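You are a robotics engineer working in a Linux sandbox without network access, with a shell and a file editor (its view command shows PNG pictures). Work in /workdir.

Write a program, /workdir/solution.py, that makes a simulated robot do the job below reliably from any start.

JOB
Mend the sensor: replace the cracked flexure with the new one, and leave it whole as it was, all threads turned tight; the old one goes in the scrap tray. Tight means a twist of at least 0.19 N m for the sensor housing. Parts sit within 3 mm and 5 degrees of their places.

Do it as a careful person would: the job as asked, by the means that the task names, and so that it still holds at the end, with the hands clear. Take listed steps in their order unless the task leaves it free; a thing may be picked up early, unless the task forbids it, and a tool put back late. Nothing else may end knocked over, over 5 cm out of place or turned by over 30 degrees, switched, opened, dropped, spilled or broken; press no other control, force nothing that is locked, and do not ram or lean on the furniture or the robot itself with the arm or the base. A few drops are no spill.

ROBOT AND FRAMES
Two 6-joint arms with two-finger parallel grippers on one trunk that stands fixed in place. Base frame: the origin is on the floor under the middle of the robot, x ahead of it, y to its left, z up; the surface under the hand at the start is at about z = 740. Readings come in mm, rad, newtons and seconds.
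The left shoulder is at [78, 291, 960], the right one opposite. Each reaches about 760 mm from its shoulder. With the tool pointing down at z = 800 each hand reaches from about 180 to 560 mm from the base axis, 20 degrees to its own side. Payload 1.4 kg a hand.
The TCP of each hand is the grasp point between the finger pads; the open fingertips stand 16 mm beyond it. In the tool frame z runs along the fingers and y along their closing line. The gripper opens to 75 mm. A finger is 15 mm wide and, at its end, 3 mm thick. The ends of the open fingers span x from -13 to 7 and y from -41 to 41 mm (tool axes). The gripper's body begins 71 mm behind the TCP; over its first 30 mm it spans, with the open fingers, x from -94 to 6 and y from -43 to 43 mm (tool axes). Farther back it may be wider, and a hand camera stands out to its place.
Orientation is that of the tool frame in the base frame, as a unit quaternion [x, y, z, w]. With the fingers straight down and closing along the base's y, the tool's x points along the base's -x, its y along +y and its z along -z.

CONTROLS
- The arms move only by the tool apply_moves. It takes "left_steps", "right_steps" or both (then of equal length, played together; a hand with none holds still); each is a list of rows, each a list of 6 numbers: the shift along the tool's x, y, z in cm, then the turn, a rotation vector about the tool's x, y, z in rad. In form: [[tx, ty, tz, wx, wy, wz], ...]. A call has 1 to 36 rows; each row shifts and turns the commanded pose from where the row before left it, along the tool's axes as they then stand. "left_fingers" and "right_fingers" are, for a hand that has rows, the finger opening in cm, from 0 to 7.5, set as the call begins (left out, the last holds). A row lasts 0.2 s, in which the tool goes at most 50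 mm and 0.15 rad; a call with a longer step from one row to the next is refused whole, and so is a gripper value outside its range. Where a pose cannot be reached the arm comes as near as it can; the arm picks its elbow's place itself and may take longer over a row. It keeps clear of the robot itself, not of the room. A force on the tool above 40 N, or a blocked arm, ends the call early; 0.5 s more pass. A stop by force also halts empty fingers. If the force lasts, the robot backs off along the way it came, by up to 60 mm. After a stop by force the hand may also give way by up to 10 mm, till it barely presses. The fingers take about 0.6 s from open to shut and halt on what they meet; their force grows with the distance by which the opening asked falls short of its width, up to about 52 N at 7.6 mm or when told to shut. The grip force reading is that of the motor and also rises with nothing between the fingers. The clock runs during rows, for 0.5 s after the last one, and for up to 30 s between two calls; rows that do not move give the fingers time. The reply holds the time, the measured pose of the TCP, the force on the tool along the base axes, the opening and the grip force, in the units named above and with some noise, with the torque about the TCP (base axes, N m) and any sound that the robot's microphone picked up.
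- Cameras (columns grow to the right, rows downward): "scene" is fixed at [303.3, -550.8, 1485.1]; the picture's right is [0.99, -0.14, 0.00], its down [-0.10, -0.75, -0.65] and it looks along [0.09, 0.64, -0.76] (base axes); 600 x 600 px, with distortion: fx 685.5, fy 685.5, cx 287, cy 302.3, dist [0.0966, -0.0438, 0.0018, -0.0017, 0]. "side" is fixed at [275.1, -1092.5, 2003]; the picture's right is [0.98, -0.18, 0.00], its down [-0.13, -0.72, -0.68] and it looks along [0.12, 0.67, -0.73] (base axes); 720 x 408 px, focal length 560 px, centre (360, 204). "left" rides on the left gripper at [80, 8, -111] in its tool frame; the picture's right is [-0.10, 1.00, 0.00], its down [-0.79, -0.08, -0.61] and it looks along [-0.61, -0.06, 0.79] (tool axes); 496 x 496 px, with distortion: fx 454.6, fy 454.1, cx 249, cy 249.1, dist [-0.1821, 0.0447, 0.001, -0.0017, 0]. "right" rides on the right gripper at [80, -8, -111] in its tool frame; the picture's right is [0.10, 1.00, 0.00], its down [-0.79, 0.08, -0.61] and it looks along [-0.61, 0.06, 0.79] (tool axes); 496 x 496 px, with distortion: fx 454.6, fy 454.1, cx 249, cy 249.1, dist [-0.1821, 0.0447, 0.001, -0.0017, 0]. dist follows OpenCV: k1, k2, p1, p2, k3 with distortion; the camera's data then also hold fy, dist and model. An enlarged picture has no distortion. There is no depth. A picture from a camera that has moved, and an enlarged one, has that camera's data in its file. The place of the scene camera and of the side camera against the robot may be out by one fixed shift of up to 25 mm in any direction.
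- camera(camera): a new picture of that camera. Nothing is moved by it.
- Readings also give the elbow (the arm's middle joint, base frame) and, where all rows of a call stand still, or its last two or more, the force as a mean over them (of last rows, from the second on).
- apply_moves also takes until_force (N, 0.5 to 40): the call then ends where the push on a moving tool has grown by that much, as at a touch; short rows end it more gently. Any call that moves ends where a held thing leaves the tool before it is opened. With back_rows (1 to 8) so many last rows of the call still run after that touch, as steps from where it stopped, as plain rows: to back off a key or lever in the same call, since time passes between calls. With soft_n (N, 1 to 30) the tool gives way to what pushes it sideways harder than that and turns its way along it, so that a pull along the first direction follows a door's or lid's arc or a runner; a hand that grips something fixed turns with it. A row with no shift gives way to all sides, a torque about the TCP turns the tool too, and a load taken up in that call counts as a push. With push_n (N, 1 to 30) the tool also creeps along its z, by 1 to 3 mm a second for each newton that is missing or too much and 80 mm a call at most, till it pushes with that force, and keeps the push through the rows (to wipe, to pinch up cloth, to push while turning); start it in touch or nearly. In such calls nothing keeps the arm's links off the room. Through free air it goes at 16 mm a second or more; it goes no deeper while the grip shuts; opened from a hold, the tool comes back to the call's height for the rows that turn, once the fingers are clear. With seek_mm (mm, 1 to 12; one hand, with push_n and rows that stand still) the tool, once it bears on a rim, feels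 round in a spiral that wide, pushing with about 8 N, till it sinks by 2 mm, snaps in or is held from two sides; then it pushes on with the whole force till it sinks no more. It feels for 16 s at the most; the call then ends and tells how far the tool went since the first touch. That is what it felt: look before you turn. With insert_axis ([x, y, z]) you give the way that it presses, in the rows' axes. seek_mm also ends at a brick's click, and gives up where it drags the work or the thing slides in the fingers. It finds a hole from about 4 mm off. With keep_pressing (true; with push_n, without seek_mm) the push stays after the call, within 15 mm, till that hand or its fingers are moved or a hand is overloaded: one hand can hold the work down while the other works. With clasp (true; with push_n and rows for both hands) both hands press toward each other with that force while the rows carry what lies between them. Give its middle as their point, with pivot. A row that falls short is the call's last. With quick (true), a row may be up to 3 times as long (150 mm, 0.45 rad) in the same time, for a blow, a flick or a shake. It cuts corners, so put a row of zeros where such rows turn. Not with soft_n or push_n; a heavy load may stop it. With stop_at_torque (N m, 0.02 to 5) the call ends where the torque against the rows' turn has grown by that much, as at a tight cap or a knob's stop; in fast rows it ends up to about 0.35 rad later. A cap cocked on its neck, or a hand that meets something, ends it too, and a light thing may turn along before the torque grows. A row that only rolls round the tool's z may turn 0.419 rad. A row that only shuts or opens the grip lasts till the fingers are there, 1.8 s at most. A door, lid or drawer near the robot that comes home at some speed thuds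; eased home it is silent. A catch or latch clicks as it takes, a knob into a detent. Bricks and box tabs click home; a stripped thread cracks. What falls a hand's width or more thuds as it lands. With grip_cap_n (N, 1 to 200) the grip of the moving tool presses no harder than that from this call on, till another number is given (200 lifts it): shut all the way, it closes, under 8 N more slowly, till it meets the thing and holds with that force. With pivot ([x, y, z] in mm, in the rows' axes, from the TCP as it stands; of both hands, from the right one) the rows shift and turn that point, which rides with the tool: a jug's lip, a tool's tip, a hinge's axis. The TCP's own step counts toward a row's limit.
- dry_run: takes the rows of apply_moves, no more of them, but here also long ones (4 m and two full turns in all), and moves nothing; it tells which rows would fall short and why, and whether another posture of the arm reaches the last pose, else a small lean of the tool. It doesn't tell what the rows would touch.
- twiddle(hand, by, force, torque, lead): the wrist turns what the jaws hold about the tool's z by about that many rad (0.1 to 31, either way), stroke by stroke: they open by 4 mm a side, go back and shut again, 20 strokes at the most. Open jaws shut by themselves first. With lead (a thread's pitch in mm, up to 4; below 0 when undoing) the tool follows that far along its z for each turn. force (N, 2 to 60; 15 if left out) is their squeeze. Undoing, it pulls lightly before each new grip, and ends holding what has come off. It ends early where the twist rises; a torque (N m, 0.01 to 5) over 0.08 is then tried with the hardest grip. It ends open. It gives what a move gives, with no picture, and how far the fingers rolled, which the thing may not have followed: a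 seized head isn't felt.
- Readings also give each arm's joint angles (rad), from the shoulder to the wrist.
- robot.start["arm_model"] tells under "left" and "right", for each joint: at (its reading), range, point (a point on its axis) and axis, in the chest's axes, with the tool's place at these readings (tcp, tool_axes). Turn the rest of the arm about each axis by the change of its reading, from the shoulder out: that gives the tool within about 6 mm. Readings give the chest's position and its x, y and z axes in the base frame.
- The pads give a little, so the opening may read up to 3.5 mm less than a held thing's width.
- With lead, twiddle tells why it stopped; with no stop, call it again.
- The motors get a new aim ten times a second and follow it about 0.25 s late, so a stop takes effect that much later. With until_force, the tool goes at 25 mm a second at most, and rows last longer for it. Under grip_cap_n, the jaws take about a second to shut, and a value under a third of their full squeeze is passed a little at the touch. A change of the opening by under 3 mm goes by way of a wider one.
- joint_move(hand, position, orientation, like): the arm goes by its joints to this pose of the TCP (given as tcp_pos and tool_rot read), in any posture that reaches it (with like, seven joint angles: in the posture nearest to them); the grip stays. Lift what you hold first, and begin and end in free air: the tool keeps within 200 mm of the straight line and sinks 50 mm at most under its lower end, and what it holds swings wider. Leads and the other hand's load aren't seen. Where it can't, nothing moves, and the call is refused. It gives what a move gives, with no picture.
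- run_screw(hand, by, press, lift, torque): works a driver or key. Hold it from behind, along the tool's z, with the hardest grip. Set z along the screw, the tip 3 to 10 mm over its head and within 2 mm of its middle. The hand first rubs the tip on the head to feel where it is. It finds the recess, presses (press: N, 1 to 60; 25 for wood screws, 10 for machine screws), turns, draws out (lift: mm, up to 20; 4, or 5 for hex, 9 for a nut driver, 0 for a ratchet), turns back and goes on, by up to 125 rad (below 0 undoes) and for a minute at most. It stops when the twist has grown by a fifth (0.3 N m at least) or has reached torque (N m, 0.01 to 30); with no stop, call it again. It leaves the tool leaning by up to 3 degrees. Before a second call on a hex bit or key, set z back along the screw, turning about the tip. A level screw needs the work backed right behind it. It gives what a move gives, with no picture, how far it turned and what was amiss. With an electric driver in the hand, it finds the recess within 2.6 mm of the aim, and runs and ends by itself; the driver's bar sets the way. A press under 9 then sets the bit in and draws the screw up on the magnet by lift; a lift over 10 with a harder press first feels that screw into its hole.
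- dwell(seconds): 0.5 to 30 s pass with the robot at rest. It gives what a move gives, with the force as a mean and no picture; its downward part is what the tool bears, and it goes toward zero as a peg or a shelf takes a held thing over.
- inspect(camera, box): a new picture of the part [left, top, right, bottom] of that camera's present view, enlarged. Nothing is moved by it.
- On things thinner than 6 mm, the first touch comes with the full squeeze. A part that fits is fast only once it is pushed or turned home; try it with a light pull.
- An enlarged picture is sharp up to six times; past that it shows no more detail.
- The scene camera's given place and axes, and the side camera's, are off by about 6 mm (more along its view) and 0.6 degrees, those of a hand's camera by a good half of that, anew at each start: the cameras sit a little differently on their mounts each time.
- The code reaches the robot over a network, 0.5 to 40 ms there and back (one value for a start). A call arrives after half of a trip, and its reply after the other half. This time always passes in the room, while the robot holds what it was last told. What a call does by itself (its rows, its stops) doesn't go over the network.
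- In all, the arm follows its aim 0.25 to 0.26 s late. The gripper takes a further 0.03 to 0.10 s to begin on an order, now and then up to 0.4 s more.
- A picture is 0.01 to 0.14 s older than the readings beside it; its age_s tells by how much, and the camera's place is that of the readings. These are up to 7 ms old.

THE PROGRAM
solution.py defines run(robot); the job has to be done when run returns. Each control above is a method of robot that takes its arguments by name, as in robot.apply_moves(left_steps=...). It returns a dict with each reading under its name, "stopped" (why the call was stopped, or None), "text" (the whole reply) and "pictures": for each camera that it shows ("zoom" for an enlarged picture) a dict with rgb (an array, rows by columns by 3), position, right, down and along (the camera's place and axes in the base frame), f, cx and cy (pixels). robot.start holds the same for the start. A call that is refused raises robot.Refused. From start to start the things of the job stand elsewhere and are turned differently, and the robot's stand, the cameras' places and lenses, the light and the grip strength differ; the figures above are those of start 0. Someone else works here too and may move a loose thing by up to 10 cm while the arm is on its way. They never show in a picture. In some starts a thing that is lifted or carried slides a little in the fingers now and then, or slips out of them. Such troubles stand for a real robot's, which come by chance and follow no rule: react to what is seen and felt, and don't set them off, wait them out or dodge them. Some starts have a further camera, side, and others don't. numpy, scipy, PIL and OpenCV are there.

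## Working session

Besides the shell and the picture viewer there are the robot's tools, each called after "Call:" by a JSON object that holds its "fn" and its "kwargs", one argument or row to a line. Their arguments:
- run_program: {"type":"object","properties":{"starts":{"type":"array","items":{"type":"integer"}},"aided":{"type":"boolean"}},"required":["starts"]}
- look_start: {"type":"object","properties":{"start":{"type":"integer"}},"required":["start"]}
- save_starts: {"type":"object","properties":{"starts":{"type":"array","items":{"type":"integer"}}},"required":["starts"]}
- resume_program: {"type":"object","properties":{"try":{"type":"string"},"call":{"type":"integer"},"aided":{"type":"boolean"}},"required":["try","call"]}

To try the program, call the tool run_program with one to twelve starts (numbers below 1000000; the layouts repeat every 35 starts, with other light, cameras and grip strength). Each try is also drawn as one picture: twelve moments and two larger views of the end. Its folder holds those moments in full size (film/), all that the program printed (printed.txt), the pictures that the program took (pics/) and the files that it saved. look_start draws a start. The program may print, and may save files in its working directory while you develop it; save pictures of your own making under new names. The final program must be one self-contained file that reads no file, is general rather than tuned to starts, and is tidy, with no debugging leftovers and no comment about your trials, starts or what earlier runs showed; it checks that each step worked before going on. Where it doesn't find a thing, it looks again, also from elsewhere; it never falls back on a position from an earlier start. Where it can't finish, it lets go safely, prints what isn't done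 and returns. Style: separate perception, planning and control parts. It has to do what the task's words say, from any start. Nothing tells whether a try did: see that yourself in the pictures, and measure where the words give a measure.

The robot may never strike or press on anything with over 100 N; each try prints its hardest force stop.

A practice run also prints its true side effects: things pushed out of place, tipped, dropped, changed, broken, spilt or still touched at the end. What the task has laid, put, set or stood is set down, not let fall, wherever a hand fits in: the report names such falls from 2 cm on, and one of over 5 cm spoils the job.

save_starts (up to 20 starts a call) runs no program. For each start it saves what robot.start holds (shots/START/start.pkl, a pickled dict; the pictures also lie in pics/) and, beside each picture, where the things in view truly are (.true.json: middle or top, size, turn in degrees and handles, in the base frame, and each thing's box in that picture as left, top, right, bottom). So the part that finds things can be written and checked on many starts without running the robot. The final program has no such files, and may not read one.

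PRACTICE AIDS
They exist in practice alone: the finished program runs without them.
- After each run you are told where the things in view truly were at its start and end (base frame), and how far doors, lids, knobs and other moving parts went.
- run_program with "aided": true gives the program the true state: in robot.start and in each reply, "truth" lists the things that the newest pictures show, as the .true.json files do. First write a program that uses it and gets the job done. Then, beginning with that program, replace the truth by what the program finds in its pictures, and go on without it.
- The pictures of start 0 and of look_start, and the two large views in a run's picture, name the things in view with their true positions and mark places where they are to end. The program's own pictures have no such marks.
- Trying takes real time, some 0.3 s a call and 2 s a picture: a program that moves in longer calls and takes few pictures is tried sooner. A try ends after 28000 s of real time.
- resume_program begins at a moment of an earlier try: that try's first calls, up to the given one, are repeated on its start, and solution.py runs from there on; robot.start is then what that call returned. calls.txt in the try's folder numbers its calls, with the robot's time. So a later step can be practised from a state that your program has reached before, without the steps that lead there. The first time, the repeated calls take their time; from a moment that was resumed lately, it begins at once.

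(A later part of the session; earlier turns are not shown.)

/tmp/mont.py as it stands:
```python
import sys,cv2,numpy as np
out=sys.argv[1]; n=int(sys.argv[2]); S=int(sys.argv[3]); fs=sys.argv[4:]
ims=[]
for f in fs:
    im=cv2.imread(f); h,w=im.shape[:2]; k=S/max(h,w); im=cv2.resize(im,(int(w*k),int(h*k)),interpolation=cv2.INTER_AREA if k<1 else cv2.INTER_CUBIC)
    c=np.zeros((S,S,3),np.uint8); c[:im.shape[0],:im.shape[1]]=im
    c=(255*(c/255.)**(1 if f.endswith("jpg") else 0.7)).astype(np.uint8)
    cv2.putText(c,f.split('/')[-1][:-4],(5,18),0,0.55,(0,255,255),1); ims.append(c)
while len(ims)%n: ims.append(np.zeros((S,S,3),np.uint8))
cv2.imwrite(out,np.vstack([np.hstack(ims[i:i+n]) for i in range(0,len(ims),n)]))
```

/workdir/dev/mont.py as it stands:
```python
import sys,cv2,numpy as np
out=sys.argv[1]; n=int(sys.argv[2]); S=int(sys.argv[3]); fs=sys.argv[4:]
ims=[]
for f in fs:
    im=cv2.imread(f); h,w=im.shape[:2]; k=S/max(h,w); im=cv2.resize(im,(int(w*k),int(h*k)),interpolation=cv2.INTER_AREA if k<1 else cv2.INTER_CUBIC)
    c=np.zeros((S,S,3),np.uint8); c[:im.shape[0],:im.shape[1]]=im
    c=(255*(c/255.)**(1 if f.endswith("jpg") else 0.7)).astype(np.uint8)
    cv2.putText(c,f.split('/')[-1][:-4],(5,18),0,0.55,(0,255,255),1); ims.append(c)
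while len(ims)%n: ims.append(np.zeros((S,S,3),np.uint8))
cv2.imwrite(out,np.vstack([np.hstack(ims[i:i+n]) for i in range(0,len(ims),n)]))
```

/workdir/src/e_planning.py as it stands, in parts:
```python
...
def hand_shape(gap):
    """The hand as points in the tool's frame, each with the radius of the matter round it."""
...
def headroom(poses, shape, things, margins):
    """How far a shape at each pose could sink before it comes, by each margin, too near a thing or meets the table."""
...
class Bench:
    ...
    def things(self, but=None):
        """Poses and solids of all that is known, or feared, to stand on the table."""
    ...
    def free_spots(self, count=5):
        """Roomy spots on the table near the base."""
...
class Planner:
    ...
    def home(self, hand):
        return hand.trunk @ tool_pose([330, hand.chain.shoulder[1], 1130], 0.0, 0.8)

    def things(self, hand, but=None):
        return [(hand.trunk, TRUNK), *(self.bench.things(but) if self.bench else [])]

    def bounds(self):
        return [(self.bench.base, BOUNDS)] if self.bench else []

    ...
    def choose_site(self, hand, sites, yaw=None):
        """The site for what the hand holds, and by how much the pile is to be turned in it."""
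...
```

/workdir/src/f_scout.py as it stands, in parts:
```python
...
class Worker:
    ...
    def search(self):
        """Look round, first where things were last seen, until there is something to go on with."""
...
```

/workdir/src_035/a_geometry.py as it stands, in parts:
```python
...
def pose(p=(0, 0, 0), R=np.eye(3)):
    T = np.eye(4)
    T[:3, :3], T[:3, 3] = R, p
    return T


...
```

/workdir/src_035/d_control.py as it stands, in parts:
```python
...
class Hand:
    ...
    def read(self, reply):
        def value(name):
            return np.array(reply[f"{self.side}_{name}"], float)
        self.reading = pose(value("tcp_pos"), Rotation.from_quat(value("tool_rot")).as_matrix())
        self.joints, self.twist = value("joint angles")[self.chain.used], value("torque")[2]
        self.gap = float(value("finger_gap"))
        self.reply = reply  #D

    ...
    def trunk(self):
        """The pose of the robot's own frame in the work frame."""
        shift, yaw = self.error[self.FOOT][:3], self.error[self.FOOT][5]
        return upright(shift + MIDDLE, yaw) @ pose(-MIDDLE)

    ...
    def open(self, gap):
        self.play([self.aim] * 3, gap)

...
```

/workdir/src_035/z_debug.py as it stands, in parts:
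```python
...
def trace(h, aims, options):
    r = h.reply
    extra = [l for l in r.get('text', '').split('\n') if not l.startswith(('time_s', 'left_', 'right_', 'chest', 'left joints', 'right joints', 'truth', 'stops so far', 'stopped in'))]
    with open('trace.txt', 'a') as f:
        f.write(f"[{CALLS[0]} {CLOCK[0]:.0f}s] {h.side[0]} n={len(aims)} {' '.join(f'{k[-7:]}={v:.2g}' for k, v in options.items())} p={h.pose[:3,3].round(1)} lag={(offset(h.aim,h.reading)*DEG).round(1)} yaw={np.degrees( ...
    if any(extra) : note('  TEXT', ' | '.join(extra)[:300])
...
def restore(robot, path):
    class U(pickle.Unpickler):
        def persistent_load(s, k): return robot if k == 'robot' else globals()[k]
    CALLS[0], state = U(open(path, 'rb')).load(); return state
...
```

```bash
cd /workdir; cat src/z_debug.py; cat dev/lg.sh dev/tr.sh dev/ed.py dev/lib.py
```

```text
import pickle, os, time
np.set_printoptions(precision=2, suppress=True, linewidth=200)
CALLS = [0]; CLOCK = [0]; DEG = np.array([1, 1, 1, 57.3, 57.3, 57.3]); RESUME = None; T0 = time.time(); SHOWN = [0]
def note(*a):
    with open('log.txt', 'a') as f: f.write(f'[{CALLS[0]} {CLOCK[0]:.0f}s {time.time() - T0:.0f}] ' + ' '.join(f'{x:.2f}' if isinstance(x, (float, np.floating)) else str(x) for x in a).replace('np.float64', '').replace('array', '') + '\n')
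def trace(h, aims, options):
    r = h.reply
    extra = [l for l in r.get('text', '').split('\n') if not l.startswith(('time_s', 'left_', 'right_', 'chest', 'left joints', 'right joints', 'truth', 'stops so far', 'stopped in'))]
    with open('trace.txt', 'a') as f:
        f.write(f"[{CALLS[0]} {CLOCK[0]:.0f}s] {h.side[0]} n={len(aims)} {' '.join(f'{k[-7:]}={v:.2g}' for k, v in options.items())} p={h.pose[:3,3].round(1)} lag={(offset(h.aim,h.reading)*DEG).round(1)} yaw={np.degrees(yaw_of(h.pose)):.0f} F={r[h.side+'_force']} T={r[h.side+'_torque']} gap={h.gap} {(r.get('stopped') or '')[:110]} {' | '.join(extra)}\n")
    if any(extra) : note('  TEXT', ' | '.join(extra)[:300])
class Counted:
    def __init__(s, robot):
        s._r = robot; s.start = robot.start; s.Refused = robot.Refused; s.truth = {}; s.eat(robot.start)
    def eat(s, r):
        for t in r.get('truth') or []:
            if 'centre' in t: s.truth[t['name']] = t
    def __getattr__(s, n):
        def f(**k):
            CALLS[0] += 1; r = getattr(s._r, n)(**k); CLOCK[0] = r.get('time_s', CLOCK[0]); s.eat(r)
            return r
        return f
def truth_of(robot, pile, T, fresh=False):
    if not robot.truth: return ''
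    if fresh: robot.camera(camera='scene')
    t = robot.truth.get({'housing': 'sensor housing'}.get(pile.foot.name, pile.foot.name)); S = robot.truth.get('_base')
    if t is None: return ''
    return f"TRUTH {t['centre']} yaw {t['yaw']} tilt {t['tilt']}" + ('' if T is None else f" mine {apply(T, pile.foot.height / 2 * UP).round(1)} yaw {np.degrees(yaw_of(T)):.0f} lean {np.degrees(lean_of(T)):.1f}")
def snapshot(robot, tag):
    r = robot.camera(camera='scene'); show(View(r['pictures']['scene']), tag)
    note('SNAP', [(n, t['centre'], t['tilt']) for n, t in robot.truth.items() if any(k in n for k in ('flex', 'brass', 'gauge', 'pressure', 'housing', 'stylus'))])
def show(view, tag, *fits):
    os.makedirs('dbg', exist_ok=True); SHOWN[0] += 1
    im = cv2.resize((255 * (view.rgb[:, :, ::-1] / 255.) ** 0.7).astype(np.uint8), None, fx=1.5, fy=1.5, interpolation=cv2.INTER_CUBIC)
    for f in fits:
        if f is None or not hasattr(f, 'points'): continue
        for (u, v), g in zip(view.project(apply(f.T, f.points)), f.good):
            cv2.circle(im, (int(((u + .5) * 1.5 - .5) * 16), int(((v + .5) * 1.5 - .5) * 16)), 13, (0, 255, 0) if g else (0, 0, 255), -1, cv2.LINE_AA, 4)
    cv2.imwrite(f'dbg/{CALLS[0]:04d}_{SHOWN[0]:03d}_{tag}.jpg', im, [1, 85])
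def keep(view, tag, **more):
    os.makedirs('views', exist_ok=True); d = dict(view.__dict__); d.pop('image')
    for k in ('rgb', 'blocked'): d[k] = cv2.imencode('.png', d[k])[1]
    pickle.dump((d, more), open(f'views/{CALLS[0]:04d}_{tag}.pkl', 'wb'))
def kept(path):
    d, more = pickle.load(open(path, 'rb')); v = View.__new__(View); v.__dict__.update(d)
    v.rgb, v.blocked = cv2.imdecode(d['rgb'], -1), cv2.imdecode(d['blocked'], -1)
    v.image = balanced(cv2.GaussianBlur(np.sqrt(v.rgb.astype(np.float32) / 255), (0, 0), 0.7)); v.ground = np.median(v.image[:v.size[1] // 2:4, ::4], (0, 1)); return v, more
PARTS = dict(OLD=OLD, NEW=NEW, SPACER=SPACER, GAUGE=GAUGE, CLAMP=CLAMP, HOUSING=HOUSING, STYLUS=STYLUS)
class _P(pickle.Pickler):
    def persistent_id(s, o):
        if isinstance(o, Counted): return 'robot'
        if isinstance(o, Part): return [k for k, p in PARTS.items() if p is o][0]
        if isinstance(o, type) and globals().get(o.__name__) is o and o.__module__ == Counted.__module__: return o.__name__
def checkpoint(state, tag):
    os.makedirs('states', exist_ok=True)
    for h in state.hands: h.reply = None
    with open(f'states/{tag}.pkl', 'wb') as f: _P(f).dump((CALLS[0], state))
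def restore(robot, path):
    class U(pickle.Unpickler):
        def persistent_load(s, k): return robot if k == 'robot' else globals()[k]
    CALLS[0], state = U(open(path, 'rb')).load(); return state
def resumed(robot):
    job = restore(robot, RESUME)
    for h in job.hands:
        if h.side + '_tcp_pos' in robot.start: h.read(robot.start)
    return job

INJECT = {}; SEEN = {}
def inject(job, hand, goal):
    name = hand.load.foot.name; SEEN[name] = SEEN.get(name, 0) + 1
    plan = INJECT[int(abs(job.robot.start['left_tcp_pos'][0]) * 10) % len(INJECT)] if INJECT else {}
    if (name, SEEN[name]) not in plan: return
    rng = np.random.default_rng(int(abs(goal[0, 3]) * 1000)); hand.start_afresh()
    aims = hand.aims(job.planner.routes(hand, goal)[0]); k = int(len(aims) * rng.uniform(*plan[name, SEEN[name]]))
    pile, gap = hand.load, hand.gap
    hand.play(aims[:max(k, 1)]); hand.load = None
    note('INJECT', name, hand.pose[:3, 3])
    try: hand.play(aims[k:k + 3], gap + 5); hand.play([hand.aim] * 5); hand.close(25)
    finally: hand.load = pile
    raise Trouble('injected drop')
#!/bin/bash
# lg.sh run_start [from] [to]
awk -v a=${2:-0} -v b=${3:-99999} '{n=substr($1,2)+0; if (n>=a && n<=b) print}' /workdir/runs/$1/log.txt | grep -v -E "learn|mount|clue|  base|head pan|viewpoint|SNAP" | sed -e 's/brass spacer + gauge board + pressure ring/STACK/g' -e "s/ [0-9]*s [0-9]*\]/]/" -e "s/cracked flexure/OLD/g; s/new flexure/NEW/g; s/brass spacer/S/g; s/gauge board/G/g; s/pressure ring/C/g; s/  */ /g" -e "s/'cracked flexure', 'brass spacer', 'gauge board', 'pressure ring'/OLD+3/" | cut -c1-${W:-210}
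#!/bin/bash
awk -v a=${2:-0} -v b=${3:-99999} '{n=substr($1,2)+0; if (n>=a && n<=b) print}' /workdir/runs/$1/trace.txt | sed -e 's/stopped in row/row/' -e 's/the force on the tool changed by as much as was asked.*/TOUCH/' | cut -c1-${W:-230}
A,B,C,D,E,F,G,Z=['/workdir/src/'+n+'.py' for n in ('a_geometry','b_parts','c_vision','d_control','e_planning','f_scout','g_job','z_debug')]
def sub(f,a,b,n=1):
    s=open(f).read(); assert s.count(a)>=1,(f,a); assert n==0 or s.count(a)==1,('many',f,a); open(f,'w').write(s.replace(a,b))
def between(f,a,b,new):
    s=open(f).read(); i=s.index(a); j=s.index(b,i+1); open(f,'w').write(s[:i]+new+s[j:])
import glob,sys,time,json
for _f in sorted(glob.glob('/workdir/src/*.py')): exec(compile(''.join(l if not l.rstrip().endswith('#F') else '\n' for l in open(_f)),_f,'exec'))
def draw(view,fits,k=1.5):
    im=cv2.resize((255*(view.rgb[:,:,::-1]/255.)**0.7).astype(np.uint8),None,fx=k,fy=k,interpolation=cv2.INTER_CUBIC)
    for f in fits:
        if f is None or not hasattr(f,'points'): continue
        for (u,v),g in zip(view.project(apply(f.T,f.points)),f.good):
            cv2.circle(im,(int(((u+.5)*k-.5)*16),int(((v+.5)*k-.5)*16)),13,(0,255,0) if g else (0,0,255),-1,cv2.LINE_AA,4)
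    return im
def sheet(ims,n,S,out='/tmp/m.png'):
    ims=[cv2.resize(i,(S,S),interpolation=cv2.INTER_AREA) for i in ims]
    while len(ims)%n: ims.append(np.zeros((S,S,3),np.uint8))
    cv2.imwrite(out,np.vstack([np.hstack(ims[i:i+n]) for i in range(0,len(ims),n)]))
```

```bash
cd /workdir; dev/lg.sh 037_start122 105 175 | head -70; echo; dev/tr.sh 037_start122 125 170 | cut -c1-200
```

```text
[108] stroke 18.91 -0.05 
[109] pull 3.59
[116] stroke 21.62 -0.08 
[117] pull 10.88
[119] hold housing 0.98 135 [-0.29 0.19 -0.59 -0.1 0.57 0.03]
[119] === STEP ['OLD', 'S', 'G', 'C'] [('NEW', ([ 445.3, -151.1, 744.6])), ('stylus', ([ 466. , -203.7, 746.7]))] [None, 'housing']
[119] site housing 100.00 None
[119] site housing 1.25 ('table', ([357.4 , -1.13, 740. ]), (0.0))
[122] hold housing 0.94 130 [-0.13 0.02 0.14 0. -0.03 0. ]
[124] lowered 0.55 [-1.04 -0.91 0.55 0.35 -0.08 -0.2 ]
[127] observe housing 0.84 162 [ 1.23 -0.63 0.48 -0.01 0.04 0.02] 
[127] === STEP ['OLD', 'S', 'G', 'C'] [('NEW', ([ 445.3, -151.1, 744.6])), ('stylus', ([ 466. , -203.7, 746.7])), ('housing', ([357.7, -2.4, 741.1]))] [None, None]
[127] grasp STACK 100.00 None None
[127] grasp STACK 2.45 right 11.46
[135] at grasp [ 0. -0.12 -0.39 -0.4 0. 0.2 ]
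[138] hold STACK 0.85 142 [-0.6 -0.24 -0.39 0.74 0.66 0.06]
[138] === STEP ['OLD'] [('NEW', ([ 445.3, -151.1, 744.6])), ('stylus', ([ 466. , -203.7, 746.7])), ('housing', ([357.7, -2.4, 741.1]))] [None, 'STACK']
[138] site STACK 100.00 None
[138] site STACK 1.61 ('table', ([357.4 , 98.87, 740. ]), (0.0))
[141] hold STACK 0.89 148 [-0.51 0.24 -0.63 -0.18 -1.13 -0.05]
[145] lowered 14.36 [-0.57 -1.32 14.36 0.03 0.06 -0.02]
[146] !!! TROUBLE the STACK does not go down into its place 
[149] hold STACK 0.89 146 [ 0.13 0.08 -0.95 -0.18 -0.71 -0.3 ]
[149] === STEP ['OLD'] [('NEW', ([ 445.3, -151.1, 744.6])), ('stylus', ([ 466. , -203.7, 746.7])), ('housing', ([357.7, -2.4, 741.1]))] [None, 'STACK']
[149] site STACK 100.00 None
[149] site STACK 100.00 None
[149] !!! TROUBLE there is no room for the STACK 
[152] hold STACK 0.88 145 [ 0.14 0.02 -0.15 0.04 0.02 0.63]
[152] === STEP ['OLD'] [('NEW', ([ 445.3, -151.1, 744.6])), ('stylus', ([ 466. , -203.7, 746.7])), ('housing', ([357.7, -2.4, 741.1]))] [None, 'STACK']
[152] site STACK 100.00 None
[152] site STACK 100.00 None
[152] !!! TROUBLE there is no room for the STACK 
[154] site STACK 4.08 ('table', ([ 557.4 , -116.13, 740. ]), (5.934119456780721))
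[160] lowered 15.24 [-2.78 -1.33 15.24 -1.09 1.39 -0.01]
[163] === STEP ['OLD'] [('NEW', ([ 445.3, -151.1, 744.6])), ('stylus', ([ 466. , -203.7, 746.7])), ('housing', ([357.7, -2.4, 741.1])), ('C', None), ('G', None), ('S', None)] [None, None]
[163] !!! TROUBLE the right hand has no way to where it should go 
[163] === STEP ['OLD'] [('NEW', ([ 445.3, -151.1, 744.6])), ('stylus', ([ 466. , -203.7, 746.7])), ('housing', ([357.7, -2.4, 741.1])), ('C', None), ('G', None), ('S', None)] [None, None]
[163] !!! TROUBLE the right hand has no way to where it should go 
[163] === STEP ['OLD'] [('NEW', ([ 445.3, -151.1, 744.6])), ('stylus', ([ 466. , -203.7, 746.7])), ('housing', ([357.7, -2.4, 741.1])), ('C', None), ('G', None), ('S', None)] [None, None]
[163] !!! TROUBLE the right hand has no way to where it should go 
[163] === STEP ['OLD'] [('NEW', ([ 445.3, -151.1, 744.6])), ('stylus', ([ 466. , -203.7, 746.7])), ('housing', ([357.7, -2.4, 741.1])), ('C', None), ('G', None), ('S', None)] [None, None]
[163] !!! TROUBLE the right hand has no way to where it should go 
[163] === STEP ['OLD'] [('NEW', ([ 445.3, -151.1, 744.6])), ('stylus', ([ 466. , -203.7, 746.7])), ('housing', ([357.7, -2.4, 741.1])), ('C', None), ('G', None), ('S', None)] [None, None]
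[163] !!! TROUBLE the right hand has no way to where it should go 
[163] === STEP ['OLD'] [('NEW', ([ 445.3, -151.1, 744.6])), ('stylus', ([ 466. , -203.7, 746.7])), ('housing', ([357.7, -2.4, 741.1])), ('C', None), ('G', None), ('S', None)] [None, None]
[163] !!! TROUBLE the right hand has no way to where it should go 
[163] === STEP ['OLD'] [('NEW', ([ 445.3, -151.1, 744.6])), ('stylus', ([ 466. , -203.7, 746.7])), ('housing', ([357.7, -2.4, 741.1])), ('C', None), ('G', None), ('S', None)] [None, None]
[163] !!! TROUBLE the right hand has no way to where it should go 
[163] === STEP ['OLD'] [('NEW', ([ 445.3, -151.1, 744.6])), ('stylus', ([ 466. , -203.7, 746.7])), ('housing', ([357.7, -2.4, 741.1])), ('C', None), ('G', None), ('S', None)] [None, None]
[163] !!! TROUBLE the right hand has no way to where it should go 
[163] === STEP ['OLD'] [('NEW', ([ 445.3, -151.1, 744.6])), ('stylus', ([ 466. , -203.7, 746.7])), ('housing', ([357.7, -2.4, 741.1])), ('C', None), ('G', None), ('S', None)] [None, None]
[163] !!! TROUBLE the right hand has no way to where it should go 
[163] === STEP ['OLD'] [('NEW', ([ 445.3, -151.1, 744.6])), ('stylus', ([ 466. , -203.7, 746.7])), ('housing', ([357.7, -2.4, 741.1])), ('C', None), ('G', None), ('S', None)] [None, None]
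[163] !!! TROUBLE the right hand has no way to where it should go 
[163] === STEP ['OLD'] [('NEW', ([ 445.3, -151.1, 744.6])), ('stylus', ([ 466. , -203.7, 746.7])), ('housing', ([357.7, -2.4, 741.1])), ('C', None), ('G', None), ('S', None)] [None, None]
[163] !!! TROUBLE the right hand has no way to where it should go 
[163] END

[125 248s] r n=3 fingers=7.5 p=[359.9  -6.9 790.9] lag=[ 1.6  2.3  0.7  0.1 -0.1 -0.3] yaw=115 F=[-2.4, -2.5, 0.4] T=[0.03, 0.01, 0.01] gap=74.5  
[126 250s] r n=4  p=[365.8 -23.  833.7] lag=[ 1.1  1.8  0.7 -0.3 -0.1 -0.4] yaw=115 F=[0.4, 1.4, -2.2] T=[0.0, -0.05, -0.01] gap=74.5  
[129 256s] r n=14 fingers=6.6 p=[480.  -12.8 875.4] lag=[ 3.1  4.5  1.1  0.1 -0.2  0.4] yaw=72 F=[-7.9, -6.1, -0.9] T=[0.07, -0.03, 0.05] gap=66.5  
[131 258s] r n=6 l_force=12 p=[479.2  -9.8 836.7] lag=[2.7 4.2 3.5 0.4 0.1 0.1] yaw=72 F=[0.0, -0.6, 1.5] T=[0.0, 0.04, 0.03] gap=66.5  
[133 260s] r n=7 l_force=12 p=[480.2  -4.6 807.7] lag=[1.4 3.8 1.8 0.3 0.3 0.2] yaw=72 F=[0.6, -0.4, 1.4] T=[0.01, 0.06, 0.03] gap=66.5  
[135 262s] r n=2  p=[481.4  -4.3 805.4] lag=[ 1.4  3.7  1.5 -0.2  0.3  0.4] yaw=72 F=[-0.1, 0.6, 1.2] T=[0.02, 0.03, 0.0] gap=66.5  
[136 264s] r n=5 p_cap_n=40 fingers=0 p=[480.7  -5.  802.2] lag=[ 0.6  3.  -1.7 -0.3  0.2  0.2] yaw=72 F=[6.6, 4.1, -0.4] T=[0.01, 0.12, 0.01] gap=49.5  
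[137 267s] r n=11 l_force=15 p=[482.3  -4.2 851.6] lag=[ 2.4  3.7 -1.4 -0.2 -0.2  0.1] yaw=72 F=[-5.9, -4.7, -3.8] T=[0.01, -0.01, 0.01] gap=49.5  
[140 272s] r n=15  p=[353.   91.9 783.7] lag=[-1.5  1.2 -3.7 -0.6  0.6  0.3] yaw=70 F=[5.7, 5.7, -3.8] T=[0.0, 0.04, 0.01] gap=49.5  
[142 273s] r n=4  p=[355.4  93.7 771.1] lag=[-2.   0.7  2.  -0.5  0.5  0.4] yaw=70 F=[-4.3, -5.3, 1.9] T=[0.11, -0.03, 0.07] gap=49.5  
[143 274s] r n=9 l_force=8 p=[355.4  93.5 771.3] lag=[-2.   0.4 26.2 -0.6  0.7  0.3] yaw=70 F=[1.5, 3.9, 2.1] T=[-0.01, -0.06, 0.03] gap=49.5 row 4 (right hand): TOUCH
[144 276s] r n=17 l_force=10 p=[355.2  93.7 771.4] lag=[-2.2  0.6 26.3 -0.5  0.6  0.4] yaw=70 F=[2.2, 3.9, 1.3] T=[-0.02, -0.04, 0.01] gap=49.5 row 5 (right hand): TOUCH
[145 278s] r n=17 l_force=13 p=[355.3  92.9 771.4] lag=[-2.2 -0.2 26.3 -0.6  0.7  0.2] yaw=70 F=[-5.9, -7.1, 1.7] T=[0.05, -0.02, 0.02] gap=49.5 row 6 (right hand): TOUCH
[146 279s] r n=3  p=[355.   91.6 773.3] lag=[-2.5 -1.4 -1.4 -0.8  0.8  0.2] yaw=70 F=[-1.7, -2.7, -3.8] T=[0.0, 0.02, -0.01] gap=49.5  
[148 280s] r n=3  p=[355.1  91.6 773.4] lag=[-2.4 -1.4 -1.3 -0.8  0.8  0.2] yaw=70 F=[-1.8, -2.5, -4.2] T=[0.03, -0.01, 0.04] gap=49.5  
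[151 282s] r n=3  p=[355.1  91.7 773.5] lag=[-2.4 -1.3 -1.2 -0.8  0.8  0.2] yaw=70 F=[-1.4, -2.3, -4.5] T=[0.02, -0.03, 0.0] gap=49.5  
[154 283s] r n=3  p=[355.2  91.8 773.5] lag=[-2.3 -1.2 -1.2 -0.8  0.8  0.2] yaw=70 F=[-1.1, -1.4, -4.6] T=[0.01, 0.0, 0.0] gap=49.5  
[156 290s] r n=27  p=[ 554.3 -117.2  801. ] lag=[-0.4  2.1  0.5 -0.6  0.6  0.1] yaw=51 F=[-9.1, -3.4, -2.7] T=[-0.02, -0.04, -0.04] gap=49.5  
[157 292s] r n=17 l_force=8 p=[ 551.8 -117.9  784.3] lag=[-2.4 -0.6 30.3 -0.3  0.6  0. ] yaw=51 F=[0.2, 0.0, -5.3] T=[-0.02, -0.02, -0.01] gap=49.5 row 6 (right hand): TOUCH
[158 293s] r n=22 l_force=10 p=[ 553.6 -117.4  783. ] lag=[-0.6 -0.2 29.  -0.3  0.4  0. ] yaw=51 F=[-9.4, -3.1, -2.6] T=[-0.05, -0.06, 0.01] gap=49.5 row 4 (right hand): TOUCH
[159 297s] r n=21 l_force=13 p=[ 551.3 -118.   769.2] lag=[-2.9 -0.7 15.1 -0.6  1.3  0.2] yaw=51 F=[-9.5, -4.1, 0.0] T=[0.01, -0.05, -0.03] gap=49.5 row 16 (right hand): TOUCH
[160 298s] r n=12 l_force=13 p=[ 551.5 -118.5  769.2] lag=[-2.7 -1.2 15.1 -1.   1.4 -0. ] yaw=51 F=[-9.1, -2.6, 0.0] T=[-0.01, -0.05, 0.02] gap=49.5 row 6 (right hand): TOUCH
[161 300s] r n=3 fingers=6.6 p=[ 551.6 -118.5  769.6] lag=[-2.8 -0.5  0.3 -1.2  1.6  0. ] yaw=51 F=[-0.3, 0.1, 0.2] T=[0.01, -0.01, 0.0] gap=66.5  
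[162 303s] r n=8  p=[ 548.2 -121.7  818.3] lag=[ 0.4  1.9 -1.  -0.8  0.6 -0. ] yaw=50 F=[-7.4, -2.5, 1.4] T=[0.03, -0.05, -0.01] gap=66.5  
```

```bash
cd /workdir; cat runs/037_start123/printed.txt; W=170 dev/lg.sh 037_start123 | grep -E "STEP|TROUBLE|lowered|seated|grasp|site " | cut -c1-170 | sed -n 20,110p
```

```text
Trying again: the brass spacer + gauge board + pressure ring is not seen in the fingers.
Trying again: the pressure ring does not go down into its place.
Trying again: the pressure ring does not go down into its place.
Trying again: the pressure ring does not go down into its place.
Trying again: no hand can take the pressure ring.
Trying again: the pressure ring lies otherwise than was thought.
Trying again: the pressure ring lies otherwise than was thought.
Trying again: the pressure ring lies otherwise than was thought.
Trying again: the pressure ring is not where it was.
Trying again: the pressure ring lies otherwise than was thought.
Trying again: the right hand has no way to where it should go.
Trying again: the right hand has no way to where it should go.
The sensor is mended and the cracked flexure lies in the scrap tray.
[107] at grasp [ 0.6 -0.7 -0.67 -0.31 -0.01 -0.21]
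[110] !!! TROUBLE the STACK is not seen in the fingers 
[113] site STACK 2.73 ('table', ([292.12, 233.33, 740. ]), (0.3490658503988659))
[118] lowered 14.11 [ 1.93 0.7 14.11 0. -0. -0.11]
[121] === STEP ['OLD'] [('NEW', ([248.9, -68.6, 740.8])), ('stylus', ([ 388.9, -179.7, 749.4])), ('housing', ([282.9, 92.3, 739.5])), ('C', None), ('G', None), ('S', None
[127] === STEP ['OLD'] [('NEW', ([248.9, -68.6, 740.8])), ('stylus', ([ 388.9, -179.7, 749.4])), ('housing', ([282.9, 92.3, 739.5])), ('C', ([294.8, 235.3, 752.2])), ('G'
[127] grasp C 100.00 None None
[136] grasp C 4.37 left 11.46
[144] at grasp [-0.82 -0.22 -0.82 0.05 -0.09 -0.02]
[147] === STEP ['OLD'] [('NEW', ([248.9, -68.6, 740.8])), ('stylus', ([ 388.9, -179.7, 749.4])), ('housing', ([282.9, 92.3, 739.5])), ('G', None), ('S', None)] ['C', None
[147] site C 100.00 None
[147] site C 2.42 ('table', ([297.12, 213.33, 740. ]), (0.3490658503988659))
[154] lowered 11.66 [-0.03 -0.77 11.66 -0.02 0.24 -0.12]
[155] !!! TROUBLE the C does not go down into its place 
[158] === STEP ['OLD'] [('NEW', ([248.9, -68.6, 740.8])), ('stylus', ([ 388.9, -179.7, 749.4])), ('housing', ([282.9, 92.3, 739.5])), ('G', None), ('S', None)] ['C', None
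[158] site C 100.00 None
[158] site C 2.89 ('table', ([297.12, 213.33, 740. ]), (5.061454830783556))
[165] lowered 11.96 [ 0. 0.86 11.96 0.42 -0.01 -0.09]
[166] !!! TROUBLE the C does not go down into its place 
[169] === STEP ['OLD'] [('NEW', ([248.9, -68.6, 740.8])), ('stylus', ([ 388.9, -179.7, 749.4])), ('housing', ([282.9, 92.3, 739.5])), ('G', None), ('S', None)] ['C', None
[169] site C 100.00 None
[169] site C 2.84 ('table', ([297.12, 213.33, 740. ]), (3.6651914291880923))
[176] lowered 11.60 [-0.37 0.48 11.6 0.03 0.54 0.11]
[177] !!! TROUBLE the C does not go down into its place 
[179] site C 100.00 None
[182] lowered 18.64 [-0.66 0.17 18.64 0.1 0.06 -0.01]
[185] === STEP ['OLD'] [('NEW', ([248.9, -68.6, 740.8])), ('stylus', ([ 388.9, -179.7, 749.4])), ('housing', ([282.9, 92.3, 739.5])), ('G', None), ('S', None), ('C', None
[191] === STEP ['OLD'] [('NEW', ([248.9, -68.6, 740.8])), ('stylus', ([ 388.9, -179.7, 749.4])), ('housing', ([282.9, 92.3, 739.5])), ('G', None), ('S', ([381.3, -11.3, 7
[191] grasp S 100.00 None None
[191] grasp S 7.04 left 31.51
[198] at grasp [ 0.68 -0.17 0.66 0.34 -0.3 0.2 ]
[201] === STEP ['OLD'] [('NEW', ([248.9, -68.6, 740.8])), ('stylus', ([ 388.9, -179.7, 749.4])), ('housing', ([282.9, 92.3, 739.5])), ('G', None), ('C', ([386.1, -8.1, 74
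[201] site S 100.00 None
[201] site S 3.58 ('table', ([ 487.12, -101.67, 740. ]), (5.410520681182422))
[208] lowered 2.58 [ 1.45 -2.07 2.58 -0.18 -0.29 -0.49]
[211] === STEP ['OLD'] [('NEW', ([248.9, -68.6, 740.8])), ('stylus', ([ 388.9, -179.7, 749.4])), ('housing', ([282.9, 92.3, 739.5])), ('G', None), ('C', ([386.1, -8.1, 74
[211] grasp C 100.00 None None
[211] grasp C 100.00 None None
[211] !!! TROUBLE no hand can take the C 
[211] === STEP ['OLD'] [('NEW', ([248.9, -68.6, 740.8])), ('stylus', ([ 388.9, -179.7, 749.4])), ('housing', ([282.9, 92.3, 739.5])), ('G', None), ('S', ([ 487.7, -105.8,
[217] === STEP ['OLD'] [('NEW', ([248.9, -68.6, 740.8])), ('stylus', ([ 388.9, -179.7, 749.4])), ('housing', ([282.9, 92.3, 739.5])), ('G', None), ('S', ([ 487.7, -105.8,
[217] grasp C 100.00 None None
[226] grasp C 7.01 left 11.46
[233] !!! TROUBLE the C lies otherwise than was thought 
[233] === STEP ['OLD'] [('NEW', ([248.9, -68.6, 740.8])), ('stylus', ([ 388.9, -179.7, 749.4])), ('housing', ([282.9, 92.3, 739.5])), ('G', None), ('S', ([ 487.7, -105.8,
[233] grasp C 100.00 None None
[233] grasp C 6.88 left 11.46
[238] !!! TROUBLE the C lies otherwise than was thought 
[238] === STEP ['OLD'] [('NEW', ([248.9, -68.6, 740.8])), ('stylus', ([ 388.9, -179.7, 749.4])), ('housing', ([282.9, 92.3, 739.5])), ('G', None), ('S', ([ 487.7, -105.8,
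[238] grasp C 100.00 None None
[238] grasp C 6.87 left 11.46
[241] !!! TROUBLE the C lies otherwise than was thought 
[241] === STEP ['OLD'] [('NEW', ([248.9, -68.6, 740.8])), ('stylus', ([ 388.9, -179.7, 749.4])), ('housing', ([282.9, 92.3, 739.5])), ('G', None), ('S', ([ 487.7, -105.8,
[241] grasp C 100.00 None None
[241] grasp C 6.26 right 11.46
[255] !!! TROUBLE the C is not where it was 
[255] === STEP ['OLD'] [('NEW', ([248.9, -68.6, 740.8])), ('stylus', ([ 388.9, -179.7, 749.4])), ('housing', ([282.9, 92.3, 739.5])), ('G', None), ('S', ([ 487.7, -105.8,
[264] === STEP ['OLD'] [('NEW', ([248.9, -68.6, 740.8])), ('stylus', ([ 388.9, -179.7, 749.4])), ('housing', ([282.9, 92.3, 739.5])), ('G', None), ('S', ([ 487.7, -105.8,
[264] grasp C 100.00 None None
[267] grasp C 5.31 right 11.46
[275] at grasp [ 0.15 0.64 -0.39 0.23 0.23 -0.13]
[278] === STEP ['OLD'] [('NEW', ([248.9, -68.6, 740.8])), ('stylus', ([ 388.9, -179.7, 749.4])), ('housing', ([282.9, 92.3, 739.5])), ('G', None), ('S', ([ 487.7, -105.8,
[278] site C 100.00 None
[278] site C 3.48 ('table', ([277.12, 8.33, 740. ]), (1.2217304763960306))
[283] lowered 1.17 [ 0.36 0.54 1.17 0.26 -0.06 0.03]
[286] === STEP ['OLD'] [('NEW', ([248.9, -68.6, 740.8])), ('stylus', ([ 388.9, -179.7, 749.4])), ('housing', ([282.9, 92.3, 739.5])), ('G', None), ('S', ([ 487.7, -105.8,
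[289] === STEP ['OLD'] [('NEW', ([248.9, -68.6, 740.8])), ('stylus', ([ 388.9, -179.7, 749.4])), ('housing', ([282.9, 92.3, 739.5])), ('G', ([294.9, 238.2, 739.3])), ('S'
[289] grasp OLD 3.27 left 11.46
[301] at grasp [ 0.46 -0.32 -0.26 -0.08 -0.24 0.13]
[304] === STEP [] [('NEW', ([248.9, -68.6, 740.8])), ('stylus', ([ 388.9, -179.7, 749.4])), ('housing', ([282.9, 92.3, 739.5])), ('G', ([294.9, 238.2, 739.3])), ('S', ([ 
[304] site OLD 0.09 ('tray', ([418.85, 176.53, 745.86]), (0.17453292519943295))
[307] site tray 0.97 85 [ 0.16 -3.56 -1.27 0.05 -1.02 0.53]
[309] lowered -0.46 [-0.55 -0.4 -0.46 -0.18 -0.21 -0.46]
[312] === STEP [] [('NEW', ([248.9, -68.6, 740.8])), ('stylus', ([ 388.9, -179.7, 749.4])), ('housing', ([282.9, 92.3, 739.5])), ('G', ([294.9, 238.2, 739.3])), ('S', ([ 
[312] grasp NEW 4.63 left -11.46
[321] at grasp [-0.42 0.17 -0.48 -0.12 0.41 -0.12]
[324] === STEP [] [('stylus', ([ 388.9, -179.7, 749.4])), ('housing', ([282.9, 92.3, 739.5])), ('G', ([294.9, 238.2, 739.3])), ('S', ([ 487.7, -105.8, 743.7])), ('C', ([2
[324] site NEW 0.77 ('base', ([382.12, -11.67, 772. ]), (0.0))
[334] lowered 4.54 [-0.57 -0.96 4.54 -1.02 0.17 0.25]
[341] lowered -0.63 [ 0.25 -1.33 -0.63 -0.58 0.61 0.36]
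[344] seated NEW [ 1.17 -0.13 -1.85 0.67 -1.61 -0.26]
[344] === STEP ['NEW'] [('stylus', ([ 388.9, -179.7, 749.4])), ('housing', ([282.9, 92.3, 739.5])), ('G', ([294.9, 238.2, 739.3])), ('S', ([ 487.7, -105.8, 743.7])), ('C'
[344] grasp S 1.62 left 31.51
[354] at grasp [-0.85 1.38 -0.84 0.26 0.21 -0.51]
[357] === STEP ['NEW'] [('stylus', ([ 388.9, -179.7, 749.4])), ('housing', ([282.9, 92.3, 739.5])), ('G', ([294.9, 238.2, 739.3])), ('C', ([278.7, 8.7, 740.8])), ('OLD', 
[357] site S 0.98 ('base', ([382.12, -11.67, 784. ]), (0.0))
[367] lowered 1.42 [-0.72 0.17 1.42 0.24 0.04 -0.36]
[370] seated S [-0.72 -0.29 1.31 0.43 -1.08 0.72]
[370] === STEP ['NEW', 'S'] [('stylus', ([ 388.9, -179.7, 749.4])), ('housing', ([282.9, 92.3, 739.5])), ('G', ([294.9, 238.2, 739.3])), ('C', ([278.7, 8.7, 740.8])), ('O
[370] grasp G 0.95 left 11.46
[377] at grasp [-0.24 -0.27 -0.17 -0.28 0.19 -0.08]
```

```bash
cd /workdir; dev/tr.sh 037_start123 100 120 | cut -c1-200; dev/lg.sh 037_start123 100 121; ls runs/037_start123/dbg | sed -n '/^010[0-9]/p;/^011[0-9]/p'
```

```text
[101 208s] l n=9 fingers=6.6 p=[369.8 -13.1 874. ] lag=[ 4.5  1.9 -0.4  0.1 -0.1  0.4] yaw=12 F=[-4.0, 4.1, 0.1] T=[-0.02, -0.08, 0.03] gap=66.4  
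[103 210s] l n=6 l_force=12 p=[371.9 -13.4 833.9] lag=[ 2.9  2.   0.6  0.2 -0.1  0.7] yaw=12 F=[-3.4, 3.1, 0.6] T=[0.05, -0.01, 0.01] gap=66.4  
[105 213s] l n=7 l_force=12 p=[378.8 -12.8 807.3] lag=[ 2.6  1.4  1.5  0.4 -0.1  0.3] yaw=11 F=[-1.3, -0.1, 0.9] T=[0.04, 0.0, -0.02] gap=66.4  
[107 214s] l n=2  p=[379.6 -13.  805.1] lag=[ 3.3  0.7  0.8  0.1 -0.1  0.1] yaw=11 F=[0.4, 0.3, 0.5] T=[0.04, 0.0, 0.02] gap=66.4  
[108 216s] l n=5 p_cap_n=40 fingers=0 p=[378.9 -12.8 804.8] lag=[ 2.6  0.9  0.4  0.2  0.1 -0. ] yaw=11 F=[-4.3, 3.1, 1.4] T=[-0.06, -0.05, -0.02] gap=49.3  
[109 218s] l n=11 l_force=15 p=[378.6 -13.  850.7] lag=[ 2.2  0.7 -2.7  0.3  0.1 -0.1] yaw=11 F=[0.9, -0.3, -2.3] T=[-0.04, -0.05, -0.03] gap=49.1  
[112 220s] l n=3  p=[378.6 -13.1 850.9] lag=[ 2.2  0.6 -2.5  0.2  0.1 -0.1] yaw=11 F=[0.0, 0.4, -2.2] T=[0.02, -0.05, 0.01] gap=49.1  
[115 226s] l n=22  p=[290.4 233.1 804.8] lag=[ 1.2  1.4 -0.4  0.5  0.2  0.3] yaw=30 F=[2.9, -1.4, -1.4] T=[0.1, 0.02, 0.03] gap=49.1  
[116 230s] l n=18 l_force=8 p=[292.3 233.4 768.2] lag=[ 2.   0.4 14.1  0.   0.  -0.1] yaw=30 F=[0.9, 0.2, 1.1] T=[0.04, 0.02, -0.06] gap=49.1 row 15 (left hand): TOUCH
[117 231s] l n=11 l_force=10 p=[292.2 233.4 768.2] lag=[ 1.9  0.4 14.1 -0.1 -0.  -0.2] yaw=30 F=[1.0, 0.1, 0.4] T=[-0.03, 0.04, 0.01] gap=49.1 row 3 (left hand): TOUCH
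[118 232s] l n=11 l_force=13 p=[292.3 233.8 768.1] lag=[ 2.   0.8 14.   0.   0.  -0.1] yaw=30 F=[2.7, -0.5, 2.6] T=[0.01, 0.02, -0.02] gap=49.1 row 3 (left hand): TOUCH
[119 234s] l n=3 fingers=6.6 p=[292.4 233.7 768.2] lag=[ 2.4  1.   0.1  0.1  0.1 -0. ] yaw=30 F=[1.2, 0.2, 0.4] T=[0.02, -0.02, -0.03] gap=66.1  
[120 235s] l n=5  p=[286.6 229.4 816.2] lag=[ 2.4  0.8 -1.1 -0.2  0.2 -0.4] yaw=30 F=[0.1, 0.1, -2.3] T=[-0.03, -0.01, 0.02] gap=66.1  
[107] at grasp [ 0.6 -0.7 -0.67 -0.31 -0.01 -0.21]
[110] hold STACK 0.32 127 [ 1.73 -0.18 8.75 -0.24 3.05 -0.02]
[110] !!! TROUBLE the STACK is not seen in the fingers 
[113] hold STACK 0.33 130 [ 1.59 -0.21 8.49 -0.08 2.1 0.36]
[113] site STACK 2.73 ('table', ([292.12, 233.33, 740. ]), (0.3490658503988659))
[118] lowered 14.11 [ 1.93 0.7 14.11 0. -0. -0.11]
[121] === STEP ['OLD'] [('NEW', ([248.9, -68.6, 740.8])), ('stylus', ([ 388.9, -179.7, 749.4])), ('housing', ([282.9, 92.3, 739.5])), ('C', None), ('G', None), ('S', None)] [None, None]
0102_046_base.jpg
0104_047_base.jpg
0106_048_base.jpg
0110_049_holdmiss.jpg
0111_050_recover.jpg
0113_051_holdmiss.jpg
```

```bash
cd /workdir; python dev/mont.py /tmp/m.png 2 700 runs/037_start123/dbg/0106_048_base.jpg runs/037_start123/dbg/0110_049_holdmiss.jpg
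```

```text
(no output)
```

View /tmp/m.png

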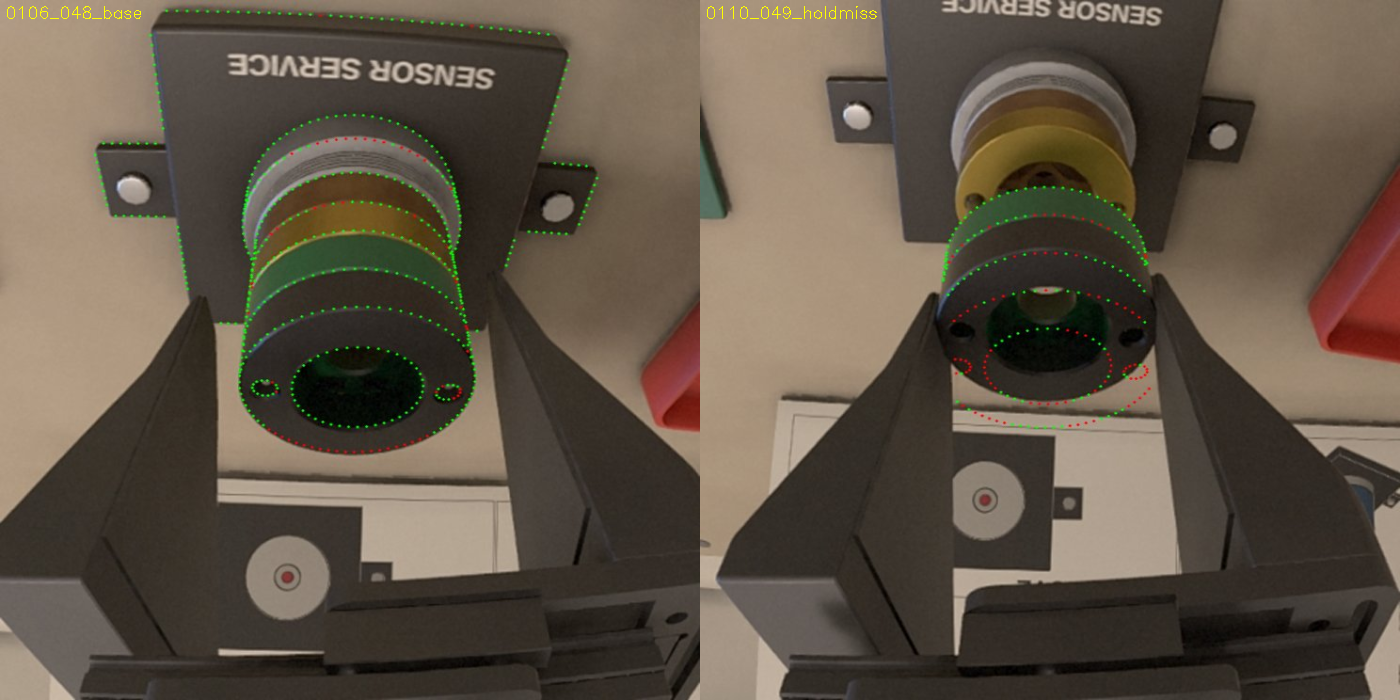

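```bash
cd /workdir; cat > /tmp/st.py <<'EOF'
import glob,re,numpy as np
rows=[]
for d in sorted(glob.glob('/workdir/runs/03[0-7]_start*')):
    try: L=open(d+'/log.txt').read().split('\n'); T=open(d+'/trace.txt').read().split('\n')
    except: continue
    tr={int(l[1:].split()[0]):l for l in T if l.startswith('[')}
    for i,l in enumerate(L):
        if 'at grasp' in l:
            n=int(l[1:].split()[0]); off=[float(x) for x in l.split('at grasp [')[1].rstrip(']').split()]
            h=next((m for m in L[i+1:i+4] if ' hold ' in m),None)
            if not h or 'spacer + gauge' not in h: continue
            ho=[float(x) for x in h.rsplit('[',1)[1].rstrip('] ').split()]
            z=lambda k: float(re.search(r'p=\[(.*?)\]',tr[k]).group(1).split()[2])
            prev=max(k for k in tr if k<=n)
            dz=z(n+1)-z(prev)
            lag=float(re.search(r'lag=\[(.*?)\]',tr[prev]).group(1).split()[2])
            base=z(prev)>790
            rows.append((d[-12:],base,off[2],lag,dz,ho[2],3+off[2]+dz,3+off[2]+dz+ho[2]))
for b in (True,False):
    A=np.array([r[2:] for r in rows if r[1]==b]); print(b,len(A)); 
    for q in (0,5,25,50,75,95,100): print(q,np.percentile(A,q,axis=0).round(1))
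    print('corr lag,dz',np.corrcoef(A[:,1],A[:,2])[0,1])
print([ (r[0],round(r[3],1),round(r[4],1),round(r[-1],1)) for r in rows if r[1] and (r[-1]<1.5 or r[-1]>4.5)])
EOF
python /tmp/st.py
cat > /tmp/d.py <<'EOF'
exec(open('/workdir/dev/lib.py').read())
os.chdir('/tmp')
job=restore(None,'/workdir/runs/037_start122/states/163.pkl'); h=job.hands[1]; P=job.planner
print(h.pose[:3,3], h.joints, job.bench.base[:3,3], h.trunk[:3,3])
goal=P.home(h); start=h.pose
shape=hand_shape(h.gap)
robot,*others=P.things(h)+P.bounds()
for o in others: print(o[0][:3,3].round(), headroom(start[None],shape,[o],(28,))[0])
job=restore(None,'/workdir/runs/037_start122/states/149.pkl'); h=job.hands[1]; P=job.planner
for s in job.bench.free_spots(25): print(s.T[:2,3].round(), round(s.price,1), P.choose_site(h,[s])[0] is not None)
EOF
python /tmp/d.py
```

```text
True 36
0 [-1.  -3.7 -3.2 -2.4 -0.6 -1. ]
5 [-0.9 -1.9 -2.2 -1.6  1.  -0.2]
25 [-0.6  0.1 -1.1 -1.1  1.8  0.9]
50 [-0.3  0.8 -0.7 -0.8  2.4  1.4]
75 [ 0.4  1.6  0.1 -0.2  2.8  2.5]
95 [0.8 2.2 1.3 0.1 3.6 3.4]
100 [ 0.9  2.6  1.5  8.8  5.1 10.8]
corr lag,dz -0.5140914885009672
False 35
0 [-1.4 -4.  -1.1 -1.1  1.2  0.3]
5 [-1.2 -3.2 -1.  -1.   1.7  1.2]
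25 [-0.9 -2.1 -0.4 -0.6  2.3  2. ]
50 [-0.3 -0.5  0.  -0.4  2.8  2.4]
75 [ 0.1  0.4  0.5 -0.1  3.2  2.9]
95 [0.7 2.2 1.6 3.3 3.9 6.8]
100 [ 0.9  6.   2.6  9.5  4.2 12.8]
corr lag,dz -0.5367216088285339
[('/034_start24', 1.6, -0.7, 1.4), ('/034_start27', -1.5, 1.5, 1.1), ('/034_start33', 0.8, -1.1, 1.0), ('/034_start59', 2.4, -2.4, 0.3), ('/034_start94', 2.0, -0.8, 0.7), ('035_start103', 2.0, -1.2, 0.7), ('035_start104', 1.6, -0.8, 1.4), ('035_start106', -0.6, -1.2, 0.5), ('035_start107', 1.8, 0.0, 1.4), ('035_start108', 0.1, -2.2, -0.6), ('035_start109', 0.8, -1.2, 1.3), ('035_start110', 2.1, -1.3, -0.0), ('035_start111', 0.8, -0.8, 1.1), ('037_start116', 1.2, -1.1, 1.2), ('037_start117', 0.1, -0.7, 1.3), ('037_start118', 1.8, -1.1, 0.6), ('037_start119', -3.7, -0.1, 1.2), ('037_start120', 0.7, -1.4, 0.5), ('037_start121', 1.5, -1.0, 1.4), ('037_start122', 1.5, -3.2, -1.0), ('037_start123', 0.8, -0.3, 10.8)]
[ 548.21 -121.74  818.27] [ 0.36  1.3   0.39  1.36  1.5  -0.49] [482.4   -1.13 740.  ] [ 9.79 -8.71 -0.  ]
[482.  -1. 740.] [59.92]
[517. 220. 740.] [59.92]
[ 420. -206.  740.] [59.92]
[ 445. -150.    0.] [59.92]
[ 465. -204.    0.] [59.92]
[358.  -3.   0.] [59.92]
[357.  99.   0.] [59.92]
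[357.  99.   0.] [59.92]
[357.  99.   0.] [59.92]
[482.  -1. 740.] [59.92]
[402. 114.] 1.4 False
[352.  99.] 1.6 False
[387. 159.] 1.9 False
[337. 144.] 2.1 False
[387. 204.] 2.3 False
[367. -96.] 2.4 False
[337. 189.] 2.4 False
[387. 249.] 2.7 False
[337. 234.] 2.8 False
[302.  74.] 2.8 False
[392. 294.] 3.1 False
[337. 279.] 3.2 False
[ 557. -116.] 3.5 False
[447. 119.] 3.6 False
[317. -76.] 3.9 False
[287. 159.] 4.0 False
[ 577. -166.] 4.2 False
[287. 264.] 4.2 False
[492. 119.] 4.2 False
[287. 204.] 4.3 False
[287. 309.] 4.5 False
[537. 109.] 4.7 False
[587.  94.] 4.8 False
[ 507. -116.] 4.8 False
[287. -31.] 4.9 False
```

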